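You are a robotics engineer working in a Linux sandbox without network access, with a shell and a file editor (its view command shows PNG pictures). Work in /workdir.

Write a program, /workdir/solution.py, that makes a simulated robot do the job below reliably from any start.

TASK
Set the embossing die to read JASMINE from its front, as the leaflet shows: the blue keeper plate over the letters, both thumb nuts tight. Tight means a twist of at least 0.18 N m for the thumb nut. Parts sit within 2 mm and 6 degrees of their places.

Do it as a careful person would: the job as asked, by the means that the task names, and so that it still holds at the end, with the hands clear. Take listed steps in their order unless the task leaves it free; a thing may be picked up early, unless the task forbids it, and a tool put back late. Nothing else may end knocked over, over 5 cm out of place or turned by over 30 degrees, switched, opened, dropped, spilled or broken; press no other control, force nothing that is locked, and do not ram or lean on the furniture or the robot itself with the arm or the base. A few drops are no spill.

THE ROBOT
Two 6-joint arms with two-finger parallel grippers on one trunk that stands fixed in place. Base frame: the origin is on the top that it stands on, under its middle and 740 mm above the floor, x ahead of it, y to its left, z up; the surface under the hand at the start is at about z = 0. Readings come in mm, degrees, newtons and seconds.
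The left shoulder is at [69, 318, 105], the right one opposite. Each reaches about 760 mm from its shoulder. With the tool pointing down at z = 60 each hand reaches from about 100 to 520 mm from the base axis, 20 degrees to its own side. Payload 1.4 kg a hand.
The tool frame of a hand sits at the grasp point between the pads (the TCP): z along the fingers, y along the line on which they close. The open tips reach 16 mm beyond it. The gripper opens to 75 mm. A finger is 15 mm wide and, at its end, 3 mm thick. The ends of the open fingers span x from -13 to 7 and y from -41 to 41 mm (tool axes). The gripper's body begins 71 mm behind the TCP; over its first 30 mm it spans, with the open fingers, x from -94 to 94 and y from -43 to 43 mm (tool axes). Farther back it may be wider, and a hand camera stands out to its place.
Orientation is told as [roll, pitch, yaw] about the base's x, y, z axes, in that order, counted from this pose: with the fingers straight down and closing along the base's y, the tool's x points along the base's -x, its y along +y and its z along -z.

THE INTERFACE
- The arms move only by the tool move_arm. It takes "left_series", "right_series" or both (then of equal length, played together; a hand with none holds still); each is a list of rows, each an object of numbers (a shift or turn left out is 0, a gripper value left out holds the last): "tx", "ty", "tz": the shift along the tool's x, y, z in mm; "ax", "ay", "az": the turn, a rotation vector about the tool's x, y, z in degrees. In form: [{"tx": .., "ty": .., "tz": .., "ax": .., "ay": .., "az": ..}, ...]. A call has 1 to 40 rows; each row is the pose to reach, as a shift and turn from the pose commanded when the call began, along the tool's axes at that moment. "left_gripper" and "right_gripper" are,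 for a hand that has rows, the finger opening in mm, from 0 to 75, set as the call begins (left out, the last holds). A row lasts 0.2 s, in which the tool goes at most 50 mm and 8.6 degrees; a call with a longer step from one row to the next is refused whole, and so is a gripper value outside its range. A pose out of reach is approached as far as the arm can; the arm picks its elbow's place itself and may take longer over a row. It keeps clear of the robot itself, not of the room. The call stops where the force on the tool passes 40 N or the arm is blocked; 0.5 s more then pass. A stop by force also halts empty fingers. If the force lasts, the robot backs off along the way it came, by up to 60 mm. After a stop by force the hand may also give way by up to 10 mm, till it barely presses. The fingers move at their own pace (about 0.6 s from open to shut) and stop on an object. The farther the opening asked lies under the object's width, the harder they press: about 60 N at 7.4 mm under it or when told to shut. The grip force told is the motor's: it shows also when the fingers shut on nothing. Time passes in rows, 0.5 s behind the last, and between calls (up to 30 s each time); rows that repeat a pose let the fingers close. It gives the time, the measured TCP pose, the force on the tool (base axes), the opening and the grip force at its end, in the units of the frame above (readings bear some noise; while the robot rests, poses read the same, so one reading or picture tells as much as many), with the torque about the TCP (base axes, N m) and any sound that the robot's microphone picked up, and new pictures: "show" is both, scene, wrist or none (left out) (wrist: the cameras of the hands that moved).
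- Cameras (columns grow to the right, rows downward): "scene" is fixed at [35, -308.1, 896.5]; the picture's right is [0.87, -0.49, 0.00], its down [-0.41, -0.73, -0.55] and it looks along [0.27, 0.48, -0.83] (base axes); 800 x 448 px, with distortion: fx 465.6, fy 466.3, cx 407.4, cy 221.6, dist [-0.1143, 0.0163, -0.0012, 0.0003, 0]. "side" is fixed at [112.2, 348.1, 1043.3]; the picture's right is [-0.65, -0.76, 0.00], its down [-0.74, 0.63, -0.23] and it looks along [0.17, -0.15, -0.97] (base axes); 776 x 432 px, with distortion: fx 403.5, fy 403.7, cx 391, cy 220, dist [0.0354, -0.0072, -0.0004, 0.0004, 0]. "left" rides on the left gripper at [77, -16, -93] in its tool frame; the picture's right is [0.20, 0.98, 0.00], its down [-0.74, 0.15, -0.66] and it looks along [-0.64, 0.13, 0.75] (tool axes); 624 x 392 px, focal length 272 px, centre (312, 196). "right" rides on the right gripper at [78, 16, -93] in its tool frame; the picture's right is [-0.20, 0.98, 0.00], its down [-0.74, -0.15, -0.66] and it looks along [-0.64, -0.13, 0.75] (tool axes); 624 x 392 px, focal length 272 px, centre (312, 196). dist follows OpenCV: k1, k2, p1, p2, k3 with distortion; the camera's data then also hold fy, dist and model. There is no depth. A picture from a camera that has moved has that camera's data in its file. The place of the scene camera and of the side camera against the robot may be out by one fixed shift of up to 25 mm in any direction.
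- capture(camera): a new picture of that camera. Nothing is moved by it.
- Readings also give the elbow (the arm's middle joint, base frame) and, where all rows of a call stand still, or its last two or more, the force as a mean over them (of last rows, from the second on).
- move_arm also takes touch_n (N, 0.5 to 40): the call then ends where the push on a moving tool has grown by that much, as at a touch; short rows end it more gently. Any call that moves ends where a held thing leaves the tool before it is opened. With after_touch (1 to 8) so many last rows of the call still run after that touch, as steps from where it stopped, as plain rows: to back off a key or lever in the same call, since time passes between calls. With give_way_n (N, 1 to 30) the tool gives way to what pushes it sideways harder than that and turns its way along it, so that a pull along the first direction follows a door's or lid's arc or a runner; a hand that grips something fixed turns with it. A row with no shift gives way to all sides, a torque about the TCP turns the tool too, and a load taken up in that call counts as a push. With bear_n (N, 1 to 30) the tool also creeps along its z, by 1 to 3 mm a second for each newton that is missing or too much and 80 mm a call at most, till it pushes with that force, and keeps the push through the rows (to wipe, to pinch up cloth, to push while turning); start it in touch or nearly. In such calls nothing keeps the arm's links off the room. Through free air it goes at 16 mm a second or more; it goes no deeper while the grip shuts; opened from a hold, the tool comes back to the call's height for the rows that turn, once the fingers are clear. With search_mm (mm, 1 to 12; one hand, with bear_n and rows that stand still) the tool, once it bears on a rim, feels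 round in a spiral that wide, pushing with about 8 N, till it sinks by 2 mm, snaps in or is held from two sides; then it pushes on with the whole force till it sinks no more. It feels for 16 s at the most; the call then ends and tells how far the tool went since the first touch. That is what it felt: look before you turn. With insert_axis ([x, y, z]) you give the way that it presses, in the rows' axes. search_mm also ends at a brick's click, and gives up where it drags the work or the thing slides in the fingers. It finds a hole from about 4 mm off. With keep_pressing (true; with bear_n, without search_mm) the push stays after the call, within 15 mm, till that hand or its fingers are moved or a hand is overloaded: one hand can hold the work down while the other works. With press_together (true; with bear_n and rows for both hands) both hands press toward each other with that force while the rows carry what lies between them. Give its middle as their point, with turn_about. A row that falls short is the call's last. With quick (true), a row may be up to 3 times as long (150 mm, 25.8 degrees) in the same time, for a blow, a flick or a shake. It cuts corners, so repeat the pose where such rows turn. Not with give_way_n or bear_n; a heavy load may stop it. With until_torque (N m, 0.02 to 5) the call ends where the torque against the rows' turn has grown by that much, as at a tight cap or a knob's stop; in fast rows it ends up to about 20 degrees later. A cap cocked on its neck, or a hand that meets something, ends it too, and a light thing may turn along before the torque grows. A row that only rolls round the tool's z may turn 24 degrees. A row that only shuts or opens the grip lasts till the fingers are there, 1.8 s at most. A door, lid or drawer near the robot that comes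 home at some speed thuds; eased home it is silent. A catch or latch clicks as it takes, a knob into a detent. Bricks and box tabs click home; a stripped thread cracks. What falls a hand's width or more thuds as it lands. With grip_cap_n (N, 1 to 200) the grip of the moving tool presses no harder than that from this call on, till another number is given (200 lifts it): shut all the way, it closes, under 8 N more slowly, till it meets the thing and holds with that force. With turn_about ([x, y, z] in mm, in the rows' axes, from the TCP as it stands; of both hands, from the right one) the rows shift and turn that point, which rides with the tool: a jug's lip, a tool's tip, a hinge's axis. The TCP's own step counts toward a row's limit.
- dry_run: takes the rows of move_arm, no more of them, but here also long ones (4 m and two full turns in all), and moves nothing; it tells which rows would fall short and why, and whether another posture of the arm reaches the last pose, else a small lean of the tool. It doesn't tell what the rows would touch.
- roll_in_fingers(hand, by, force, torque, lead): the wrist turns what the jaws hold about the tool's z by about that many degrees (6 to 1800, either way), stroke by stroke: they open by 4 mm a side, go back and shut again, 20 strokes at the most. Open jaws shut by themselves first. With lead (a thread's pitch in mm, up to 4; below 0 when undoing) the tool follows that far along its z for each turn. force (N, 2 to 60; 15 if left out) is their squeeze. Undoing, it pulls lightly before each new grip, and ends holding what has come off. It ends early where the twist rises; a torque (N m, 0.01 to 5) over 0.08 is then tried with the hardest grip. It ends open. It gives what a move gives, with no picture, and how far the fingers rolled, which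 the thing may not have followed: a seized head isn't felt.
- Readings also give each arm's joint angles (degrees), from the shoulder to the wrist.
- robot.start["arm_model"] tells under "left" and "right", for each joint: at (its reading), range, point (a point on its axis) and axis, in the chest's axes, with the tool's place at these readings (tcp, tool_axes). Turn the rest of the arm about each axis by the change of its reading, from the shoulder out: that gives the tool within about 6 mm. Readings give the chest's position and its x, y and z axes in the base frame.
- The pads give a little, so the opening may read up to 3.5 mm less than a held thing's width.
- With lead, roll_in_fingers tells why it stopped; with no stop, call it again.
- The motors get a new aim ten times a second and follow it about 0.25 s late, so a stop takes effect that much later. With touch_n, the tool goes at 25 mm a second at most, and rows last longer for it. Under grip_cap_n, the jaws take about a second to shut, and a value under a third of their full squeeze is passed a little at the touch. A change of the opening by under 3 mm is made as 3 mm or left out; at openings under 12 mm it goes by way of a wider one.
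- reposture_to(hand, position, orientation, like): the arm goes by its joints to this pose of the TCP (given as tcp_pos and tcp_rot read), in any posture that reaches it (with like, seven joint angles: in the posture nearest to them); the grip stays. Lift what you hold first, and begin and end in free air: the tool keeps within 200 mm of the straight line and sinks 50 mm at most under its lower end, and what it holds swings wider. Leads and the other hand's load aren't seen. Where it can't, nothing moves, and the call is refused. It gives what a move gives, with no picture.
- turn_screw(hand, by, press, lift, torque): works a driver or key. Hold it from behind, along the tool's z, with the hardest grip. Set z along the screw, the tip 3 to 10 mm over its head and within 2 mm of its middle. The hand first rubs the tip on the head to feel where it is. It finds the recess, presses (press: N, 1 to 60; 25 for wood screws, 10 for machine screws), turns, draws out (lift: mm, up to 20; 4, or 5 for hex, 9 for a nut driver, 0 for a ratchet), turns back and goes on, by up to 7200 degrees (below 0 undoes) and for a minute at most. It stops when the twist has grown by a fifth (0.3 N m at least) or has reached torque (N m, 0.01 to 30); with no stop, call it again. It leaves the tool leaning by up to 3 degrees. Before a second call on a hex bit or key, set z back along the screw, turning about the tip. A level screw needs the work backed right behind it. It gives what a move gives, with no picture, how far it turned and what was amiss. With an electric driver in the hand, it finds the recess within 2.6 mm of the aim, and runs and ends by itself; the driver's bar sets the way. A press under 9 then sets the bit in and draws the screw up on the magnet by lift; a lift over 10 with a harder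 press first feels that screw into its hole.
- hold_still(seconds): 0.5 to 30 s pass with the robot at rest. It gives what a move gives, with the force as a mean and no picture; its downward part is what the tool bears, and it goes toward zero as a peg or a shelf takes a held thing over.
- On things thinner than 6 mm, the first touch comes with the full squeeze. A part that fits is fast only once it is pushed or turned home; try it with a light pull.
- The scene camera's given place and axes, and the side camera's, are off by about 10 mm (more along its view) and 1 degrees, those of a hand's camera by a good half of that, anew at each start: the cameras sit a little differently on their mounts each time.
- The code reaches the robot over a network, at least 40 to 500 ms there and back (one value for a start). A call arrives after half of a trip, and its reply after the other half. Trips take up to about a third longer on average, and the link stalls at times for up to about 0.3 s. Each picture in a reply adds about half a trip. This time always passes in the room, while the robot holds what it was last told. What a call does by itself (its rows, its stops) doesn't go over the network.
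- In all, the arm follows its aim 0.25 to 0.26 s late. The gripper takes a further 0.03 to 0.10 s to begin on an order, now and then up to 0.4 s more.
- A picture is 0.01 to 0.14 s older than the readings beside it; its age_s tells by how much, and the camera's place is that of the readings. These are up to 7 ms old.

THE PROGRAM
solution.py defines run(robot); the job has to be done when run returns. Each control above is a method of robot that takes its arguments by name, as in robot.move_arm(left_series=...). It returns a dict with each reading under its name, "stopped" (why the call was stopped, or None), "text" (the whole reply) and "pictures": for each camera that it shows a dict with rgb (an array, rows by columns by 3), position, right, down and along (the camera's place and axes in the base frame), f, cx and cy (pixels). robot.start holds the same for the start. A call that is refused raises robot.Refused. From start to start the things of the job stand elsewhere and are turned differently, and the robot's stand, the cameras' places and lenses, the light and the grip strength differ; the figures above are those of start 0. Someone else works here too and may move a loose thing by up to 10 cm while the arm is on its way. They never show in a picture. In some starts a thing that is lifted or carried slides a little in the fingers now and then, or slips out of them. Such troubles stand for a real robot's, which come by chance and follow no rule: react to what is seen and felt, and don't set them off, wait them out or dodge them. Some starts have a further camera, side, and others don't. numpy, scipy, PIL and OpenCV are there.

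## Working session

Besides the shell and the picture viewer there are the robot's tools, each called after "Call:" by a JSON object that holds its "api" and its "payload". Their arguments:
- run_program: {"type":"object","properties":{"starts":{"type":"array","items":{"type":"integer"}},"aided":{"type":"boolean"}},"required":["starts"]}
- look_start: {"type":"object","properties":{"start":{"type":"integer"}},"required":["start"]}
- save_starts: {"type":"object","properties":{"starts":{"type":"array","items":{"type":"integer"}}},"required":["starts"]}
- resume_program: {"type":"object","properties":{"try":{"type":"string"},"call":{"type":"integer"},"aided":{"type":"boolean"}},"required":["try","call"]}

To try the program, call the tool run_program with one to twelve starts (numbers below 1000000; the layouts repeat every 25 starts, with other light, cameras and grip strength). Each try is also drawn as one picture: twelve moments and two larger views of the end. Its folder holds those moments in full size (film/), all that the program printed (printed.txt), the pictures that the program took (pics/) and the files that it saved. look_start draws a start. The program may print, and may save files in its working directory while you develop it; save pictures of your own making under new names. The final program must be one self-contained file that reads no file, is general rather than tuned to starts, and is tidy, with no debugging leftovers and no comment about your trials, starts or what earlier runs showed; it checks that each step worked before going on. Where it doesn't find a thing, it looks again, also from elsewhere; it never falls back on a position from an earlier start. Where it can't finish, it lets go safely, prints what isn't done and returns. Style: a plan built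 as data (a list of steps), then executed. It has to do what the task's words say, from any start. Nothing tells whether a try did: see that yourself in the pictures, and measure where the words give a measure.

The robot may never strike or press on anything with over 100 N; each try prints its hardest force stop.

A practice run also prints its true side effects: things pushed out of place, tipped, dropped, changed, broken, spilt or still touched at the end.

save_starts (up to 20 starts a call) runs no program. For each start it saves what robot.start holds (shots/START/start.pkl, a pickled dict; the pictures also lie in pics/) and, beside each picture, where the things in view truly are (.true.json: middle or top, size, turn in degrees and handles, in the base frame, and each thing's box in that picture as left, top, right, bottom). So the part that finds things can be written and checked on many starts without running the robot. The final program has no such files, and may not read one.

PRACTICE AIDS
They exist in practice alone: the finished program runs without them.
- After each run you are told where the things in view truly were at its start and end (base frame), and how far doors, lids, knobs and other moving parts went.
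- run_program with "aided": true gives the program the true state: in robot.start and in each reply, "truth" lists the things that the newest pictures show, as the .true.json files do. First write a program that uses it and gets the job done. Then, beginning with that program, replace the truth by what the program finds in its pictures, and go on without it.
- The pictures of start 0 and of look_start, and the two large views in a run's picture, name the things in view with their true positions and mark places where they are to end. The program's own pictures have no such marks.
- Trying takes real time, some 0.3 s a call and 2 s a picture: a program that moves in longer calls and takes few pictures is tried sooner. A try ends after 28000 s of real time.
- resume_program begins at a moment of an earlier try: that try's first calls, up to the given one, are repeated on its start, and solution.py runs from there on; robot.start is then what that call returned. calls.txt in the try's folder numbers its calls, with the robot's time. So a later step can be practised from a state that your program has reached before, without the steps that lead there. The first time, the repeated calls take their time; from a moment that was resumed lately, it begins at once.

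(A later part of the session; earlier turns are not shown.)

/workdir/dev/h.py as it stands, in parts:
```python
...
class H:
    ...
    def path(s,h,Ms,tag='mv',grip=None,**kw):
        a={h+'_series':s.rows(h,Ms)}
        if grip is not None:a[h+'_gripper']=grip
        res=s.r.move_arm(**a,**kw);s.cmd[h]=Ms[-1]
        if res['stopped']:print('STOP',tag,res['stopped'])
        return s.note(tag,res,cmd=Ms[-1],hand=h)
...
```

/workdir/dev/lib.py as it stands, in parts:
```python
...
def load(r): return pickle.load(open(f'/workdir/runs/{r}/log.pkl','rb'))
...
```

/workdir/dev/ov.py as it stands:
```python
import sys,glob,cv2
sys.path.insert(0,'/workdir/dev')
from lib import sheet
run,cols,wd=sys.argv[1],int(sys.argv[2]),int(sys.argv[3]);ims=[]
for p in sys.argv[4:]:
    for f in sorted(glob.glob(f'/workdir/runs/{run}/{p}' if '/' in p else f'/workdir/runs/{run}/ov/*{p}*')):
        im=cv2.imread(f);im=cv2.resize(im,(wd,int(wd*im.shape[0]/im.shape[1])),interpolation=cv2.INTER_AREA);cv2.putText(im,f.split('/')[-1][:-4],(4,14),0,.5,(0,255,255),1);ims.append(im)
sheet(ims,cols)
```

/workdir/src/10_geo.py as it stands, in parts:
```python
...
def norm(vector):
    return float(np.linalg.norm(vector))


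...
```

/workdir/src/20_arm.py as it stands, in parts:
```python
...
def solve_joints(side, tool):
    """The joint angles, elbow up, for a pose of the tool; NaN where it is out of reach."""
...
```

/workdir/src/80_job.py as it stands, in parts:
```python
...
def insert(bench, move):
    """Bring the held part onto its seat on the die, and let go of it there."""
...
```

```bash
cd /workdir; sed -n '/===== set the letter J/,$p' runs/033_start0/out.txt | grep -v "play 2" | cut -c1-170 | head -75
```

```text
[55|147s] ===== set the letter J
[55|147s] move letter J left cost 1.9 tilt 8 final
[58|158s] spot l letter J 20 [ 1.11 -5.97 -1.75  0.05  0.2   3.45] 0.83 92 [350. 366.   4.] -72 ([351.0, 364.0, 19.0], -72.0, 0)
[61|165s] again [-0.29  0.37  0.41 -0.    0.07  0.15] 0.82 94
[65|172s] held [ 0.25  0.17  0.09  0.02 -0.06  0.01] 0.6/30 0.5/24 0.6/29 0.6/33 0.6/28 0.5/24 0.6/29 ([310.0, 193.0, 60.0], -90.0, 0)
[65|172s] die l [-0.11 -0.24  0.   -0.23  0.07 -0.07] 0.82 181
[69|179s] held [0.19 0.1  0.03 0.02 0.03 0.  ] 0.6/31 0.6/31 0.7/32 0.5/36 0.5/30 0.5/25 0.6/32 ([310.0, 191.0, 44.0], -90.0, 0)
[69|179s] die l [-0.37  0.07 -0.38 -0.17  0.05 -0.08] 0.82 174
[69|179s] aimed [ 0.49  0.12 14.51  0.06  0.05 -0.03]
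[70|182s] feel 0 [-0.06  0.13 -0.05 -0.41 -0.04 -0.01] [ 0.5 -0.6 -0.5]
[71|184s] feel 0 [ 0.72 -0.07 -0.23 -0.32 -0.16 -0.1 ] [ 0.5 -0.8 -0.3]
[71|184s] work_in True [ 0.67  0.07 -0.28 -0.32 -0.16 -0.1 ]
[73|187s] done: set the letter J
[73|187s] ===== set the letter A
[73|187s] move letter A left cost 1.7 tilt 8 final
[75|191s] spot l letter A 20 [ 0.2  -0.93 -1.16  0.6   0.33  1.11] 0.87 102 [334. 413.   4.] -71 ([336.0, 410.0, 19.0], -72.0, 0)
[77|194s] again [-0.32 -0.98  0.65  0.1  -0.2  -0.04] 0.80 96
[81|202s] held [ 0.13 -0.03  0.1  -0.01 -0.12  0.01] 0.8/40 0.8/37 0.7/34 0.4/28 0.7/34 0.8/37 0.6/27 ([309.0, 172.0, 60.0], -90.0, 0)
[81|202s] die l [-0.19 -0.22 -0.39 -0.1  -0.06 -0.11] 0.85 159
[86|212s] held [ 0.13 -0.02  0.04 -0.    0.02  0.  ] 0.5/24 0.5/25 0.4/16 0.4/23 0.4/21 0.5/25 0.5/24 ([310.0, 171.0, 44.0], -91.0, 0)
[86|212s] die l [ 0.01  0.27 -0.2  -0.26  0.12  0.02] 0.87 176
[86|212s] aimed [-0.57  0.47 15.12  0.38 -0.08 -0.18]
[87|215s] feel 0 [ 0.26  0.17 -0.51 -0.12  0.14  0.02] [-2.7  0.4 -0.9]
[88|217s] feel 0 [ 0.22 -0.16  1.21 -0.13  0.04 -0.09] [-1.6 -0.2  0.6]
[88|217s] work_in True [ 0.48  0.01  0.7  -0.13  0.04 -0.09]
[90|221s] done: set the letter A
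[90|221s] ===== set the letter S
[90|221s] move letter S left cost 1.7 tilt 8 final
[92|224s] spot l letter S 20 [ 0.48 -0.69 -1.39  0.51  0.1  -1.63] 0.80 102 [402. 386.   4.] -71 ([404.0, 382.0, 19.0], -72.0, 0)
[94|227s] again [ 0.64 -0.39  0.48 -0.08  0.   -0.26] 0.75 92
[98|235s] held [-0.14  0.07 -0.1   0.01  0.04  0.01] 0.7/34 0.7/34 0.7/35 0.4/28 0.7/35 0.7/32 0.5/25 ([310.0, 152.0, 59.0], -90.0, 0)
[98|235s] die l [ 0.19 -0.27 -0.03 -0.02  0.05  0.06] 0.87 145
[103|245s] held [ 0.11  0.    0.02  0.02 -0.01 -0.  ] 0.6/31 0.6/31 0.3/13 0.5/32 0.4/23 0.4/19 0.5/28 ([309.0, 150.0, 43.0], -91.0, 0)
[103|245s] die l [-0.05  0.07 -0.27 -0.07 -0.29 -0.02] 0.88 152
[103|245s] aimed [-0.52 -0.21 14.43  0.12  0.47 -0.11]
[104|248s] feel 0 [-0.24 -0.17 -0.59 -0.09  0.04 -0.14] [-2.5  0.7 -0.5]
[105|250s] feel 0 [-0.28 -0.3   1.04 -0.08 -0.13 -0.09] [ 0.5  0.2 -0.3]
[105|250s] work_in True [-0.53 -0.47  0.45 -0.08 -0.13 -0.09]
[107|253s] done: set the letter S
[107|253s] ===== set the letter M
[107|253s] move letter M left cost 2.0 tilt 8 final
[109|258s] spot l letter M 20 NONE None [355. 524.   4.] -72 ([359.0, 519.0, 19.0], -72.0, 0)
[112|261s] spot l tray 130 [ 0.  -7.5  0.   0.   0.   0. ] None [345. 465.   0.] 108 ([348.0, 464.0, 7.0], -72.0, 0)
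[116|268s] tray [('J', 310, 191, -90, 0), ('A', 310, 171, -90, 0), ('S', 311, 151, -90, 0), ('M', 354, 523, -72, 0), ('I', 387, 430, -69, 0), ('N', 285, 550, -72, 0), ('E
[116|268s] move letter M left cost 2.0 tilt 8 final
[118|271s] spot l letter M 20 NONE None [354. 523.   4.] -72 ([359.0, 519.0, 19.0], -72.0, 0)
[121|276s] spot l tray 130 [2.5 0.  0.  0.  0.  0. ] None [348. 465.   0.] 108 ([348.0, 464.0, 7.0], -72.0, 0)
[125|282s] tray [('J', 310, 191, -90, 0), ('A', 310, 171, -90, 0), ('S', 311, 151, -90, 0), ('M', 353, 522, -72, 0), ('I', 387, 430, -69, 0), ('N', 284, 550, -72, 0), ('E
[125|282s] move letter M left cost 2.0 tilt 8 final
[127|286s] spot l letter M 20 [ 0.85 -0.82 -1.21  0.41  0.54  0.82] 0.82 111 [354. 521.   4.] -71 ([359.0, 519.0, 19.0], -72.0, 0)
[131|295s] again [-0.25 -0.06  0.85  0.13  0.11  0.22] 0.76 99
[135|305s] held [0.1  0.13 0.01 0.   0.08 0.01] 0.6/41 0.7/42 0.6/41 0.4/38 0.5/36 0.6/41 0.7/42 ([308.0, 131.0, 59.0], -90.0, 1)
[135|305s] die l [-0.05 -0.26 -0.04 -0.04 -0.03 -0.06] 0.90 140
[140|315s] held [ 0.02  0.09 -0.03  0.01  0.05  0.01] 0.6/39 0.6/39 0.5/31 0.6/39 0.5/35 0.7/44 0.6/36 ([308.0, 133.0, 42.0], -91.0, 0)
[140|315s] die l [-0.19 -0.25  0.3  -0.12  0.17 -0.04] 0.88 137
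[143|322s] held [-0.05  0.05 -0.04 -0.    0.01  0.  ] 0.5/34 0.6/40 0.4/23 0.4/35 0.5/37 0.4/28 0.5/37 ([308.0, 130.0, 44.0], -91.0, 1)
[143|322s] die l [ 0.37  0.28  0.44 -0.08  0.06  0.01] 0.87 130
[146|329s] held [ 0.03 -0.02  0.06 -0.   -0.02 -0.  ] 0.5/31 0.4/28 0.4/24 0.4/36 0.4/30 0.3/20 0.5/36 ([311.0, 130.0, 44.0], -91.0, 0)
[146|329s] die l [ 0.46  0.15  0.37 -0.12 -0.23  0.02] 0.89 139
[146|329s] aimed [ 0.96 -0.57 15.02  0.04  0.09  0.14]
[147|332s] feel 0 [ 0.08 -0.02 -0.71 -0.15 -0.03  0.09] [ 1.4 -1.  -1.2]
[148|334s] feel 0 [-0.07 -0.74  0.55 -0.15 -0.2  -0.06] [0.  0.8 0.2]
[148|334s] work_in True [ 0.   -0.76 -0.16 -0.15 -0.2  -0.06]
[150|338s] done: set the letter M
[150|338s] ===== set the letter I
[150|338s] move letter I left cost 1.7 tilt 8 final
[152|342s] spot l letter I 20 [-1.66  2.48 -1.01  0.29  0.09 -1.75] 0.84 100 [385. 432.   4.] -71 ([389.0, 427.0, 19.0], -72.0, 0)
[156|351s] again [ 0.28 -1.89  1.03  0.18 -0.07 -0.06] 0.82 93
[158|353s] again [ 0.79  0.25  0.14  0.1  -0.06 -0.06] 0.86 97
[162|361s] held [-0.07  0.04 -0.11  0.    0.08  0.01] 0.5/24 0.5/22 0.5/22 0.4/25 0.2/14 0.5/24 0.5/26 ([309.0, 112.0, 59.0], -91.0, 0)
[162|361s] die l [ 0.01 -0.24  0.25  0.   -0.12  0.07] 0.91 143
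[167|371s] held [ 0.11  0.01  0.06  0.01 -0.07  0.01] 0.6/25 0.5/27 0.4/12 0.5/29 0.4/25 0.4/19 0.6/31 ([311.0, 110.0, 44.0], -90.0, 0)
[167|371s] die l [-0.01 -0.5   0.32 -0.18  0.05 -0.12] 0.91 126
[170|379s] held [ 0.03  0.13 -0.06  0.01  0.07  0.01] 0.8/35 0.6/30 0.5/20 0.5/26 0.5/29 0.8/39 0.8/40 ([308.0, 110.0, 44.0], -91.0, 0)
[170|379s] die l [ 0.04 -0.59  0.05 -0.12 -0.3  -0.03] 0.92 121
```

```bash
cd /workdir; sed -n '/===== fetch/,$p' runs/033_start3/out.txt | cut -c1-230 | head -75
```

```text
[54|154s] ===== fetch the far parts
[54|154s] move nut right cost 6.6 tilt 66 spot [ 480. -160.    0.] 30 rim True
[56|164s] spot r nut 20 NONE 0.00 0 [ 781. -131.    0.] 0 [([592.0, 88.0, 9.0], 104.0, 0), ([716.0, -25.0, 9.0], 28.0, 0)]
[59|170s] spot r nut 130 [-58.7   80.03   0.9   -0.44   1.64   0.  ] 0.90 71 [722. -51.   0.] 0 [([592.0, 88.0, 9.0], 104.0, 0), ([716.0, -25.0, 9.0], 28.0, 0)]
[59|170s] move nut right cost 6.5 tilt 66 spot [ 480. -190.    0.] 0 rim True
[61|177s] spot r nut 20 [-1.08 -1.2   0.27 -0.22  0.6   0.01] 0.93 64 [721. -52.   0.] 0 [([592.0, 88.0, 9.0], 104.0, 0), ([716.0, -25.0, 9.0], 28.0, 0)]
[64|184s] again [-0.59  1.63  0.35 -0.18 -0.05  0.  ] 0.76 53
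[67|190s] play 2 0 None w 11.2 53.3 [0.01 0.   0.04] [-2.  -1.9  2.6] 
[76|212s] spot r nut 130 NONE 0.21 16 [ 480. -190.    0.] 0 [([592.0, 88.0, 9.0], 104.0, 0), ([476.0, -164.0, 9.0], 35.0, 0)]
[81|221s] spot l nut 130 NONE 0.07 5 [ 480. -190.    0.] 0 [([592.0, 88.0, 9.0], 104.0, 0), ([476.0, -164.0, 9.0], 35.0, 0)]
[83|225s] spot l nut 130 NONE 0.01 1 [ 480. -190.    0.] 0 [([592.0, 88.0, 9.0], 104.0, 0), ([476.0, -164.0, 9.0], 35.0, 0)]
[85|227s] spot l nut 130 NONE 0.00 0 [ 480. -190.    0.] 0 [([592.0, 88.0, 9.0], 104.0, 0), ([476.0, -164.0, 9.0], 35.0, 0)]
[88|237s] spot r nut 130 [-9.14  8.49 -2.08  0.07  0.18 -0.  ] 0.85 66 [ 471. -182.    0.] 0 [([592.0, 88.0, 9.0], 104.0, 0), ([476.0, -164.0, 9.0], 35.0, 0)]
[88|237s] move nut left cost 4.5 tilt 34 spot [ 390. -130.    0.] -60 rim False
[91|254s] spot l nut 20 [ 0.6   1.87 -0.47 -0.17 -0.08 -0.  ] 0.89 70 [598.  69.   0.] 0 [([592.0, 88.0, 9.0], 104.0, 0), ([476.0, -164.0, 9.0], 35.0, 0)]
[95|264s] again [-0.18 -0.63  0.31  0.18  0.04  0.  ] 0.96 76
[99|272s] again [-0.27 -0.82 -0.16  0.1  -0.07  0.  ] 0.92 73
[100|274s] play 2 0 None w 28.2 53.1 [-0.03 -0.08  0.  ] [-2.9  1.2 -0.1] 
[107|288s] spot l nut 130 [-1.02  3.83 -1.01  0.84  0.01 60.01] 0.88 69 [ 389. -126.    0.] 0 [([391.0, -110.0, 9.0], 45.0, 0), ([476.0, -164.0, 9.0], 35.0, 0)]
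[107|288s] move plate right cost 7.8 tilt 66 spot [ 570.  -250.    12.5] 0 rim True
[110|307s] spot r plate 20 [-0.02  1.82  0.62 -0.11 -0.15 -0.58] 0.84 396 [755. 101.  14.] 28 ([748.0, 125.0, 18.0], 31.0, 0)
[114|317s] again [-0.95  1.6   1.39 -0.17 -0.22 -0.23] 0.83 370
[117|324s] play 2 0 None w 8.8 53.0 [ 0.42 -0.6  -0.05] [-1.1 -0.1  2.5] 
[126|352s] spot r plate 130 [ 5.94 -9.22 -1.08 -2.   -0.09  1.16] 0.80 331 [ 576. -259.    0.] 1 ([580.0, -238.0, 4.0], 3.0, 0)
[126|352s] done: fetch the far parts
[126|352s] ===== set the letter E
[126|352s] move letter E right cost 2.7 tilt 35 final
[128|358s] spot r letter E 20 NONE 0.49 64 [240.  24.   4.] 24 ([238.0, 34.0, 19.0], 25.0, 0)
[131|365s] spot r tray 130 [ 2.5  5.   0.   0.   0.  -4. ] None [272.  75.   0.] 20 ([270.0, 80.0, 7.0], 25.0, 0)
[135|372s] tray [('J', 373, 85, 23, 0), ('A', 329, 66, 23, 0), ('S', 351, 136, 23, 0), ('M', 216, 82, 23, 0), ('I', 306, 118, 23, 0), ('N', 194, 11, 23, 0), ('E', 240, 28, 23, 0), ('T', 172, 63, 23, 0), ('L', 262, 99, 23, 0), ('O'
[135|372s] move letter E right cost 2.7 tilt 35 final
[137|378s] spot r letter E 20 NONE 0.52 63 [240.  28.   4.] 23 ([238.0, 34.0, 19.0], 25.0, 0)
[140|384s] spot r tray 130 [2.5 0.  0.  0.  0.  4. ] None [275.  75.   0.] 24 ([270.0, 80.0, 7.0], 25.0, 0)
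[144|392s] tray [('J', 373, 85, 24, 0), ('A', 329, 66, 24, 0), ('S', 351, 137, 27, 0), ('M', 217, 82, 24, 0), ('I', 306, 118, 24, 0), ('N', 194, 11, 24, 0), ('E', 239, 29, 24, 0), ('T', 172, 62, 24, 0), ('L', 262, 99, 24, 0), ('O'
[144|392s] move letter E right cost 2.7 tilt 35 final
[146|398s] spot r letter E 20 NONE 0.35 46 [239.  29.   4.] 24 ([238.0, 34.0, 19.0], 25.0, 0)
[149|405s] spot r tray 130 [-2.5  0.   0.   0.   0.   0. ] None [272.  75.   0.] 24 ([270.0, 80.0, 7.0], 25.0, 0)
[153|413s] tray [('J', 373, 84, 24, 0), ('A', 328, 66, 24, 0), ('S', 351, 136, 27, 0), ('M', 216, 82, 24, 0), ('I', 306, 118, 24, 0), ('N', 194, 11, 24, 0), ('E', 240, 28, 24, 0), ('T', 172, 62, 24, 0), ('L', 262, 99, 24, 0), ('O'
[153|413s] move letter E right cost 2.7 tilt 35 final
[155|419s] spot r letter E 20 NONE 0.36 47 [240.  28.   4.] 24 ([238.0, 34.0, 19.0], 25.0, 0)
[158|425s] spot r tray 130 [0. 0. 0. 0. 0. 0.] None [272.  75.   0.] 24 ([270.0, 80.0, 7.0], 25.0, 0)
[162|433s] tray [('J', 372, 85, 24, 0), ('A', 328, 66, 24, 0), ('S', 350, 136, 27, 0), ('M', 218, 80, 21, 0), ('I', 306, 118, 24, 0), ('N', 198, 16, 27, 0), ('E', 240, 29, 24, 0), ('T', 171, 63, 24, 0), ('L', 262, 99, 24, 0), ('O'
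[162|433s] move letter E right cost 2.7 tilt 35 final
[164|439s] spot r letter E 20 [ 0.28  2.27  1.96 -0.06  0.23 -0.58] 0.77 68 [240.  31.   4.] 23 ([238.0, 34.0, 19.0], 25.0, 0)
[168|448s] again [ 0.35 -0.41 -0.25  0.08  0.06 -0.03] 0.70 51
[172|457s] again [ 0.54 -0.44  0.26  0.05  0.09 -0.07] 0.69 51
[173|458s] play 2 0 None w 17.4 53.2 [ 0.   -0.06  0.  ] [-0.6 -0.8 -0.2] 
[176|466s] held [ 0.23 -0.21  0.   -0.02 -0.09  0.01] 0.6/36 0.6/40 0.2/12 0.7/43 0.6/40 0.7/41 0.7/47 ([572.0, -38.0, 65.0], 1.0, 2)
[176|466s] die r [-0.35 -0.02  0.87  0.02  0.11  0.11] 0.84 214
[181|477s] held [-0.15 -0.13 -0.14 -0.02  0.06  0.02] 0.6/37 0.6/36 0.3/16 0.3/23 0.6/37 0.6/37 0.5/35 ([579.0, -40.0, 44.0], 0.0, 1)
[181|477s] die r [ 0.67  0.23  0.65  0.11 -0.25  0.43] 0.68 171
[181|477s] aimed [-0.69  0.13 15.69  0.04 -0.26 -0.13]
[182|480s] feel 0 [-3.92  3.6   5.57  0.45 -2.79  1.45] [1.4 1.1 1.1]
[183|484s] feel 0.8 [-7.28  3.39  4.92  0.3  -2.19  1.51] [-6.2 -3.3 -1.7]
[184|487s] feel 1.5 [-6.59  2.77  5.58  0.36 -2.3   1.27] [1.5 1.4 0.6]
[185|490s] feel 2.2 [-6.57  2.69  5.83  0.37 -2.59  1.48] [-0.8 -1.5 -0.9]
[186|494s] feel 3 [-6.06  2.71  6.47  0.37 -2.39  1.46] [ 2.4  1.5 -0.2]
[187|497s] feel 3.8 [-3.64  2.7  11.57  0.73 -3.1   1.28] [-0.3  0.8 -0.1]
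[187|497s] work_in False [-3.64  2.7  16.57  0.73 -3.1   1.28]
[190|501s] held [ 0.13 -0.13  0.   -0.   -0.06  0.01] 0.6/41 0.8/49 0.3/16 0.7/47 0.6/39 0.7/46 0.8/52 ([573.0, -38.0, 65.0], 2.0, 2)
[190|501s] die r [-0.52  0.92  1.03 -0.04  0.18  0.05] 0.83 212
[195|512s] held [-0.27 -0.03 -0.11  0.03  0.14 -0.01] 0.8/49 0.7/47 0.4/22 0.4/34 0.4/34 0.7/40 0.7/46 ([576.0, -39.0, 44.0], 1.0, 0)
[195|512s] die r [-0.51  1.06  1.39 -0.16  0.22 -0.05] 0.70 179
[198|520s] held [-0.    0.03  0.01  0.01  0.03  0.  ] 0.8/48 0.8/48 0.7/47 0.4/35 0.7/47 0.7/44 0.7/48 ([577.0, -39.0, 45.0], 1.0, 0)
[198|520s] die r [0.08 0.36 1.11 0.23 0.01 0.11] 0.72 182
[201|527s] held [ 0.1  -0.03  0.04  0.01 -0.03  0.  ] 0.7/46 0.7/46 0.3/16 0.7/46 0.5/35 0.7/41 0.6/44 ([577.0, -39.0, 48.0], 1.0, 1)
[201|527s] die r [-0.54  0.77  1.09  0.1   0.31  0.03] 0.77 205
[201|527s] aimed [-1.45  1.04 19.59  0.31 -0.85  0.14]
[202|530s] feel 0 [-4.31  3.57  5.39  0.39 -2.59  1.36] [3.2 1.3 1.4]
[203|533s] feel 0.8 [-6.86  3.3   5.1   0.15 -2.41  1.09] [-1.1 -0.9 -1.5]
[204|537s] feel 1.5 [-5.83  3.78  5.62  0.31 -2.6   1.31] [ 2.3  0.6 -1.3]
[205|540s] feel 2.2 [-5.24  2.81  5.31  0.32 -2.59  1.3 ] [ 0.  -0.5 -0.7]
[206|544s] feel 3 [-5.21  3.67  7.48  0.31 -2.79  1.32] [1.8 0.8 1.6]
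[207|547s] feel 3.8 [-3.71  3.28 10.15  0.89 -2.91  1.43] [1.7 1.1 0.4]
[207|547s] work_in False [-3.71  3.28 15.15  0.89 -2.91  1.43]
```

```bash
cd /workdir
rm -f dev/m.png; python3 dev/ov.py 033_start3 3 600 0076_ 0081_ 0085_ 0128_ 0146_ 0195_die; mv dev/m.png dev/m2.png; grep -n "letter N 20" runs/033_start0/out.txt | head -3 | cut -c1-200; python3 dev/ov.py 033_start0 2 700 0109_ $(grep "letter N 20" runs/033_start0/out.txt | head -1 | sed 's/^\[\([0-9]*\).*/0\1_/'); python3 - <<'E'
import sys;sys.path.insert(0,'dev')
from lib import *
LOG,STATE=load('033_start3')
for c,side,cmd,rd,anch,_,f,tq,w in STATE:
    if c in (176,177,178,179,180,181,182,183,193,194,195,197,200):print(c,side,solve_joints(side,rd),solve_joints(side,cmd)-solve_joints(side,rd),f,tq)
E
```

```text
120:[179|399s] spot l letter N 20 NONE None [284. 550.   4.] -72 ([291.0, 547.0, 19.0], -72.0, 0)
124:[188|412s] spot l letter N 20 NONE None [284. 550.   4.] -72 ([291.0, 547.0, 19.0], -72.0, 0)
128:[197|426s] spot l letter N 20 NONE None [284. 550.   4.] -72 ([291.0, 547.0, 19.0], -72.0, 0)
176 right [ 30.76  44.06  58.91  38.56 105.53  22.77] [-0.75  4.93 -8.15  5.76 -0.71  0.71] [-4.2 -2.3 -1.7] [ 0.01 -0.08 -0.04]
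177 right [ 30.7   44.    58.25  38.9  105.24  22.99] [-0.71  5.41 -8.62  6.36 -0.62  1.25] [-4.6 -2.8 -2.7] [ 0.   -0.06 -0.03]
178 right [ 30.82  44.57  61.6   35.58 105.05  23.13] [-0.82  4.59 -7.65  5.61 -0.42  1.12] [ 0.   0.7 -0.5] [-0.03  0.    0.01]
179 right [ 30.78  44.64  61.88  35.62 105.11  22.91] [-0.58  3.82 -7.43  5.12 -0.19  0.93] [-3.8 -2.2 -2.3] [ 0.02 -0.03  0.07]
180 right [ 30.14  47.79  56.04  39.6  105.04  23.6 ] [-0.58  4.45 -8.67  6.06 -0.29  0.92] [4.1 3.  0.9] [0.   0.04 0.03]
181 right [ 30.14  47.77  56.14  39.54 105.05  23.61] [-0.58  4.48 -8.76  6.12 -0.29  0.92] [2.8 1.3 0. ] [-0.01  0.   -0.02]
182 right [ 30.76  44.44  64.29  31.92 105.24  22.26] [-0.5   3.67 -6.77  5.62 -0.38  1.29] [1.4 1.1 1.1] [-0.02  0.01 -0.02]
183 right [ 30.86  44.2   64.56  32.5  105.14  22.4 ] [-0.6   3.9  -7.05  5.03 -0.27  1.16] [-6.2 -3.3 -1.7] [0.06 0.   0.05]
193 right [ 30.91  45.1   61.05  35.94 105.3   23.07] [-0.55  3.56 -7.03  5.16 -0.28  0.92] [-1.3 -0.5 -2.3] [ 0.02 -0.03  0.02]
194 right [ 30.38  48.03  55.64  40.35 105.06  23.58] [-0.62  4.15 -8.25  5.63 -0.28  1.05] [-3.5 -1.2 -1.6] [ 0.   -0.06  0.01]
195 right [ 30.42  48.03  55.6   40.41 105.08  23.62] [-0.66  4.15 -8.21  5.58 -0.31  1.01] [-0.1 -0.1  0. ] [-0.03  0.01 -0.01]
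197 right [ 30.26  47.74  56.05  39.93 105.16  23.71] [-0.52  4.64 -9.09  6.3  -0.32  0.97] [-5.3 -1.5 -2.3] [ 0.05 -0.01  0.  ]
200 right [ 30.29  47.23  56.3   39.75 104.99  23.91] [-0.6   4.59 -8.11  5.46 -0.33  0.75] [-4.1 -2.8 -2. ] [ 0.   -0.03  0.04]
```

View /workdir/dev/m2.png

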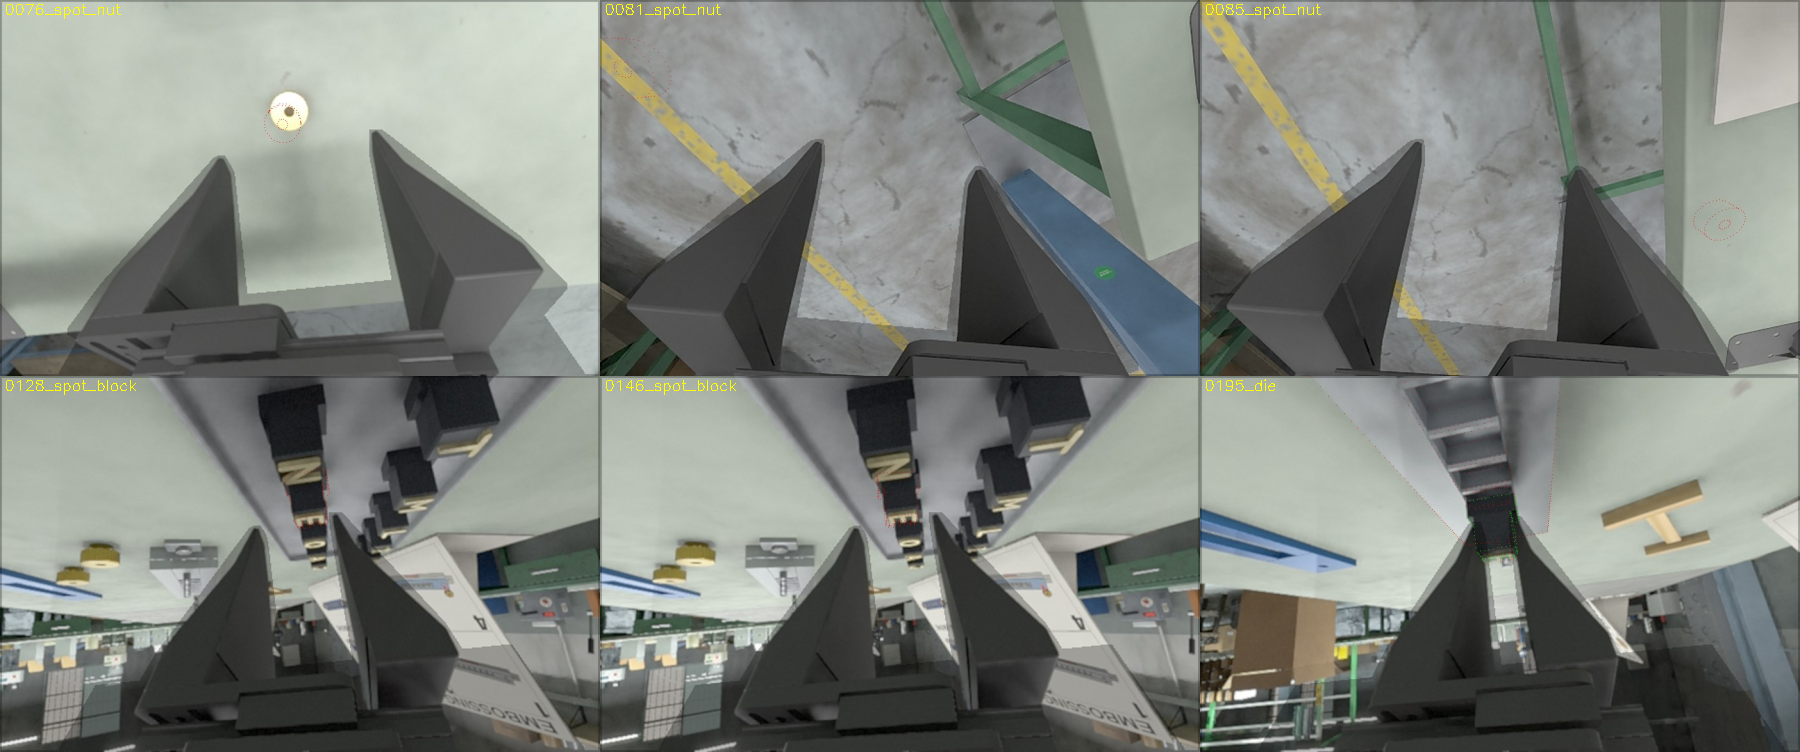

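View /workdir/dev/m.png

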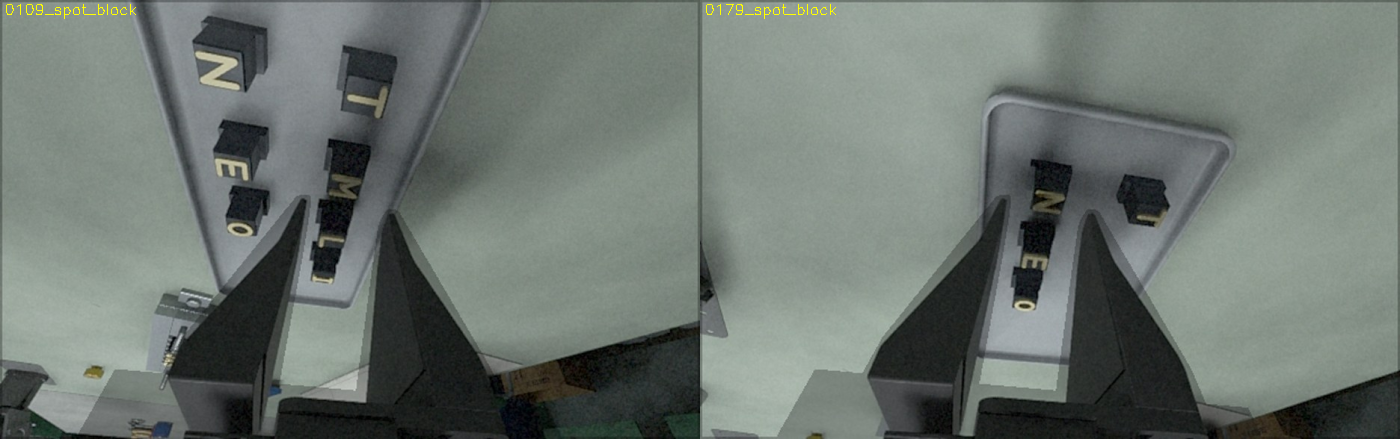

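```bash
cd /workdir; python3 - <<'E'
import sys;sys.path.insert(0,'dev')
from lib import *
LOG,STATE=load('033_start3')
T={l[0]:l for l in LOG}
def extra(res): return ' | '.join(l for l in res['text'].split('\n') if l and not l.startswith(('left_','right_','chest','t:')))[:300]
last=0
for c,side,cmd,rd,anch,_,f,tq,w in STATE:
    if side=='right' and c>60 and c<165:
        d=solve_joints(side,cmd)-solve_joints(side,rd);g=gap(rd,cmd)
        if c in range(108,130) or abs(norm(g[:3])-last)>9:print(c,T[c][1][:4],solve_joints(side,rd).round(),d.round(1),g.round(1),f,extra(T[c][3])[:150])
        last=norm(g[:3])
print(set(extra(l[3])[:200] for l in LOG))
E
```

```text
61 move [ 12.  58.  66. -11.  61.  76.] [-0.2  0.9  0.3 -0.5 -0.4  0.5] [ -0.9  -1.1 -10.    0.4   1.1  -0. ] [ 0.9 -0.4  1.5] right joints allow a turn about the tool's z of: [40.0, -190.0]
63 move [ 12.  61.  67. -15.  62.  76.] [-0.1  0.3 -0.3  0.1 -0.2 -0. ] [ 0.3  0.  -0.6  0.1  0.   0.2] [-1.4 -0.1 -1.7] right joints allow a turn about the tool's z of: [40.0, -190.0]
65 move [ 12.  63.  63. -12.  62.  76.] [ 0.6  1.7  0.4  1.3  1.2 -0.2] [ -6.1   2.6 -27.1  -1.4   3.1  -0.4] [-4.1 -2.5  4.7] right joints allow a turn about the tool's z of: [40.0, -190.0]
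68 move [12. 57. 66. -9. 62. 75.] [-0.3 -1.2 -0.2 -0.1 -0.9 -0.2] [ 0.3 -0.9 15.5  0.5 -1.5  0.6] [ 5.   1.1 -2.1] right joints allow a turn about the tool's z of: [40.0, -190.0]
72 move [ -4.  24. 141. -50.  46.  66.] [ 0.4 -1.1 -0.8  4.2  1.7 -0.1] [ 2.  -0.2 -1.3 -0.7  2.2 -1.1] [-2.2  0.7  2.1] right joints allow a turn about the tool's z of: [50.0, -190.0]
109 move [ 38.  49.  84. -25.  94. -90.] [-0.5  2.3 -2.8  3.9  0.2  1.2] [  5.3  -3.3 -20.2  -1.1   3.3  -1.1] [-0.3 -1.   2.4] right joints allow a turn about the tool's z of: [210.0, -20.0]
110 move [ 38.  49.  84. -24.  94. -90.] [-0.5  2.3 -2.7  3.7  0.2  1.2] [  5.3  -3.3 -20.1  -1.1   3.2  -1.1] [-0.2 -0.7  1.2] right joints allow a turn about the tool's z of: [210.0, -20.0]
111 move [ 38.  53.  84. -30.  95. -90.] [-0.5  2.  -3.3  3.7  0.4  1.6] [  7.3  -3.1 -13.4  -0.3   2.7  -1.4] [-2.5 -2.8  1.6] right joints allow a turn about the tool's z of: [210.0, -20.0]
112 move [ 38.  53.  84. -29.  95. -90.] [-0.5  1.4 -2.9  3.8  0.1  1.3] [ 6.7 -3.1 -9.1 -0.4  2.4 -1.1] [ 0.7 -0.4  0.4] right joints allow a turn about the tool's z of: [210.0, -20.0]
113 move [ 38.  54.  82. -26.  95. -89.] [-0.5  1.5 -3.   3.8  0.2  1.2] [ 6.1 -3.2 -9.5 -0.5  2.4 -1.1] [-2.  -2.1 -0.6] right joints allow a turn about the tool's z of: [210.0, -20.0]
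114 move [ 38.  54.  82. -26.  95. -89.] [-0.5  1.4 -3.   3.8  0.   1.2] [ 6.2 -3.3 -9.3 -0.5  2.4 -1. ] [-1.5 -1.3 -0.4] right joints allow a turn about the tool's z of: [210.0, -20.0]
115 move [ 38.  55.  82. -27.  96. -89.] [-0.2  2.6 -3.3  6.  -0.4  1.6] [  0.2  -1.  -28.8  -1.9   5.   -0.4] [-4.7 -3.5  2.9] right joints allow a turn about the tool's z of: [210.0, -20.0]
116 move [ 38.  58.  77. -24.  95. -89.] [-0.5  2.9 -3.6  6.  -0.6  1.7] [  2.2  -3.6 -30.   -1.7   5.1  -0.6] [-4.3 -3.1  1.8] right joints allow a turn about the tool's z of: [210.0, -20.0]
117 move [ 38.  58.  75. -30.  95. -90.] [-0.5  2.9 -2.2 12.2 -0.6  1.9] [ -6.9 -11.1 -65.7  -6.2  11.3  -0.5] [-1.1 -0.1  2.5] right joints allow a turn about the tool's z of: [210.0, -20.0]
118 move [ 39.  40.  76. -11.  96. -90.] [-0.8  1.1 -7.3  2.2  0.5  0.7] [14.7 -2.  38.5  2.9 -2.8 -1.4] [-0.6 -0.3 -4.6] right joints allow a turn about the tool's z of: [210.0, -20.0]
119 move [ 23. -13. 149. -30. 107. -83.] [ 0.2 -0.2 -4.   1.6  1.8  0.7] [ 9.3  0.2 25.2  1.2 -2.5 -1.7] [ 2.4  2.2 -2.2] right joints allow a turn about the tool's z of: [200.0, -30.0]
120 move [ 23.  -4. 154. -41. 106. -83.] [ 0.5 -0.1 -3.9  4.6  1.8  0.8] [ 8.6  2.1 10.7 -0.   0.4 -1.5] [-2.3 -1.4 -0.3] right joints allow a turn about the tool's z of: [200.0, -30.0]
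121 move [ 23.  -4. 154. -42. 107. -83.] [ 0.4 -0.4 -3.8  5.   1.5  0.8] [ 7.9  2.  10.4 -0.1  0.6 -1.3] [-2.6 -1.2 -1. ] right joints allow a turn about the tool's z of: [200.0, -30.0]
122 move [ 23.  20. 158. -69. 106. -83.] [ 0.6 -2.9 -1.9  8.1  1.4  1.2] [ 0.8  0.9 -1.1 -0.7  3.  -1.1] [-1.7 -0.2  1.7] right joints allow a turn about the tool's z of: [200.0, -30.0]
123 move [ 26.  17. 166. -73. 109. -82.] [ 1.  -5.9 -1.4 10.9  1.8  1.7] [-2.8  0.3  1.8 -0.6  3.2 -1.3] [ 1.6 -0.2 -1.2] right joints allow a turn about the tool's z of: [200.0, -30.0]
124 move [ 28.  -5. 167. -53. 111. -81.] [ 0.7 -3.1 -3.4  9.6  1.5  1.6] [ 2.7  1.9  3.9 -0.4  2.6 -1.3] [ 1.8  0.7 -1.8] right joints allow a turn about the tool's z of: [200.0, -30.0]
125 move [10. 17. 87. 46. 91.  5.] [-0.2  4.1 -5.8  4.8  0.   1.1] [ 5.2  0.4 -2.5 -0.   3.1 -1.2] [-6.4 -1.4 -2. ] right joints allow a turn about the tool's z of: [110.0, -120.0]
126 move [10. 17. 86. 46. 91.  5.] [-0.2  4.  -5.7  4.7  0.   0.9] [ 5.   0.2 -2.8 -0.1  3.1 -1. ] [-2.4 -0.2 -1. ] right joints allow a turn about the tool's z of: [110.0, -120.0]
127 move [ 72.   3. 121.  23. 114.  36.] [-2.1  1.2 -4.8  4.5 -2.2  0.9] [ 8.6  4.5 11.8  0.2  2.3 -1.6] [0.9 2.7 1.8] right joints allow a turn about the tool's z of: [80.0, -160.0]
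128 move [ 72.   3. 121.  23. 114.  37.] [-2.1  1.2 -4.7  4.4 -2.3  0.8] [ 8.7  4.5 11.8  0.3  2.3 -1.5] [ 1.9  2.  -0.3] right joints allow a turn about the tool's z of: [80.0, -160.0]
129 move [ 72.   3. 121.  23. 114.  37.] [-2.1  2.  -5.   4.9 -2.9  0.7] [ 6.8  4.3  7.3 -0.6  3.1 -1.1] [-0.1 -2.3 -0.3] right joints allow a turn about the tool's z of: [80.0, -160.0]
{'', "right joints allow a turn about the tool's z of: [20.0, -20.0]", "left joints allow a turn about the tool's z of: [130.0, -110.0]", "right joints allow a turn about the tool's z of: [40.0, -50.0]", "right joints allow a turn about the tool's z of: [50.0, -190.0]", "right joints allow a turn about the tool's z of: [0.0, -230.0]", "left joints allow a turn about the tool's z of: [210.0, -30.0]", "left joints allow a turn about the tool's z of: [230.0, -10.0]", "right hand out of reach, approached as far as the arm can: row 1 (row 1: the arm can't take that pose from this posture; short by 0.0 mm and 3.0 degrees) | right joints allow a turn about the tool's z", "right joints allow a turn about the tool's z of: [30.0, -210.0]", "right joints allow a turn about the tool's z of: [0.0, -90.0]", "left joints allow a turn about the tool's z of: [110.0, -130.0]", "right joints allow a turn about the tool's z of: [10.0, -80.0]", "right joints allow a turn about the tool's z of: [10.0, -10.0]", "right joints allow a turn about the tool's z of: [10.0, -230.0]", "right joints allow a turn about the tool's z of: [210.0, -20.0]", "right joints allow a turn about the tool's z of: [200.0, -30.0]", "right joints allow a turn about the tool's z of: [130.0, -120.0]", "left joints allow a turn about the tool's z of: [140.0, -90.0]", "left joints allow a turn about the tool's z of: [120.0, -110.0]", "right joints allow a turn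 about the tool's z of: [110.0, -120.0]", "right joints allow a turn about the tool's z of: [40.0, -190.0]", "right joints allow a turn about the tool's z of: [30.0, -80.0]", "left joints allow a turn about the tool's z of: [170.0, -70.0]", "right joints allow a turn about the tool's z of: [120.0, -130.0]", "right joints allow a turn about the tool's z of: [80.0, -160.0]", "left joints allow a turn about the tool's z of: [120.0, -130.0]", "right joints allow a turn about the tool's z of: [90.0, -140.0]", "right joints allow a turn about the tool's z of: [20.0, -220.0]", "right joints allow a turn about the tool's z of: [180.0, -60.0]", "left joints allow a turn about the tool's z of: [220.0, -20.0]", "right joints allow a turn about the tool's z of: [50.0, -180.0]", "left joints allow a turn about the tool's z of: [90.0, -140.0]", "left joints allow a turn about the tool's z of: [70.0, -10.0]", "left joints allow a turn about the tool's z of: [110.0, -120.0]", "left joints allow a turn about the tool's z of: [30.0, -50.0]", 'taken', "right joints allow a turn about the tool's z of: [30.0, -200.0]", "right joints allow a turn about the tool's z of: [100.0, -130.0]", "right joints allow a turn about the tool's z of: [120.0, -110.0]", "right joints allow a turn about the tool's z of: [100.0, -140.0]", "right joints allow a turn about the tool's z of: [160.0, -80.0]"}
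```

```bash
cd /workdir; python3 - <<'E'
import sys;sys.path.insert(0,'dev')
from lib import *
LOG,STATE=load('033_start3')
T={l[0]:l for l in LOG}
for c,side,cmd,rd,anch,_,f,tq,w in STATE:
    if side=='right' and c in range(69,77):
        print(c,solve_joints(side,rd).round(),solve_joints(side,cmd).round(),gap(rd,cmd).round(1),'reach' in T[c][3]['text'])
print([c for c in T if 'reach' in T[c][3].get('text','')], list(T[72][3].keys()))
E
```

```text
69 [ -4.  15. 140. -37.  48.  66.] [ -4.  14. 140. -38.  47.  66.] [ 0.5  0.1  7.2  0.2 -1.6  0.5] False
70 [ -4.  23. 141. -47.  46.  67.] [ -4.  24. 142. -46.  48.  67.] [ -3.4  -1.2 -13.3  -0.5   2.7  -1. ] False
71 [ -4.  23. 141. -47.  46.  67.] [ -4.  24. 142. -46.  48.  67.] [ -3.5  -2.2 -14.3  -0.6   2.9  -1.2] True
72 [ -4.  24. 141. -50.  46.  66.] [ -4.  23. 140. -46.  48.  66.] [ 2.  -0.2 -1.3 -0.7  2.2 -1.1] False
73 [-10.  21. 147. -51.  41.  63.] [ -9.  19. 147. -45.  43.  62.] [-1.5  0.8  3.1 -0.6  2.5 -0.6] False
74 [-13.   9. 147. -38.  39.  60.] [-12.   7. 146. -31.  40.  60.] [-0.1  1.1  3.8 -0.6  2.7 -0.7] False
75 [ 5. 29. 75. 69. 73. 91.] [ 5. 33. 69. 73. 74. 92.] [ 6.2  0.7 -5.3 -0.8  3.2 -1.1] False
76 [ 5. 29. 75. 69. 73. 91.] [ 5. 33. 69. 73. 74. 92.] [ 6.5  0.5 -5.3 -0.8  3.1 -1.1] False
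[71] ['stopped', 'text', 't', 'left_tcp_pos', 'left_tcp_rot', 'left_wrist_force', 'left_wrist_torque', 'left_gripper_width', 'left_grip_force', 'left_joint angles', 'left_elbow', 'right_tcp_pos', 'right_tcp_rot', 'right_wrist_force', 'right_wrist_torque', 'right_gripper_width', 'right_grip_force', 'right_joint angles', 'right_elbow', "right joints allow a turn about the tool's z of", 'chest position', 'chest axes']
```

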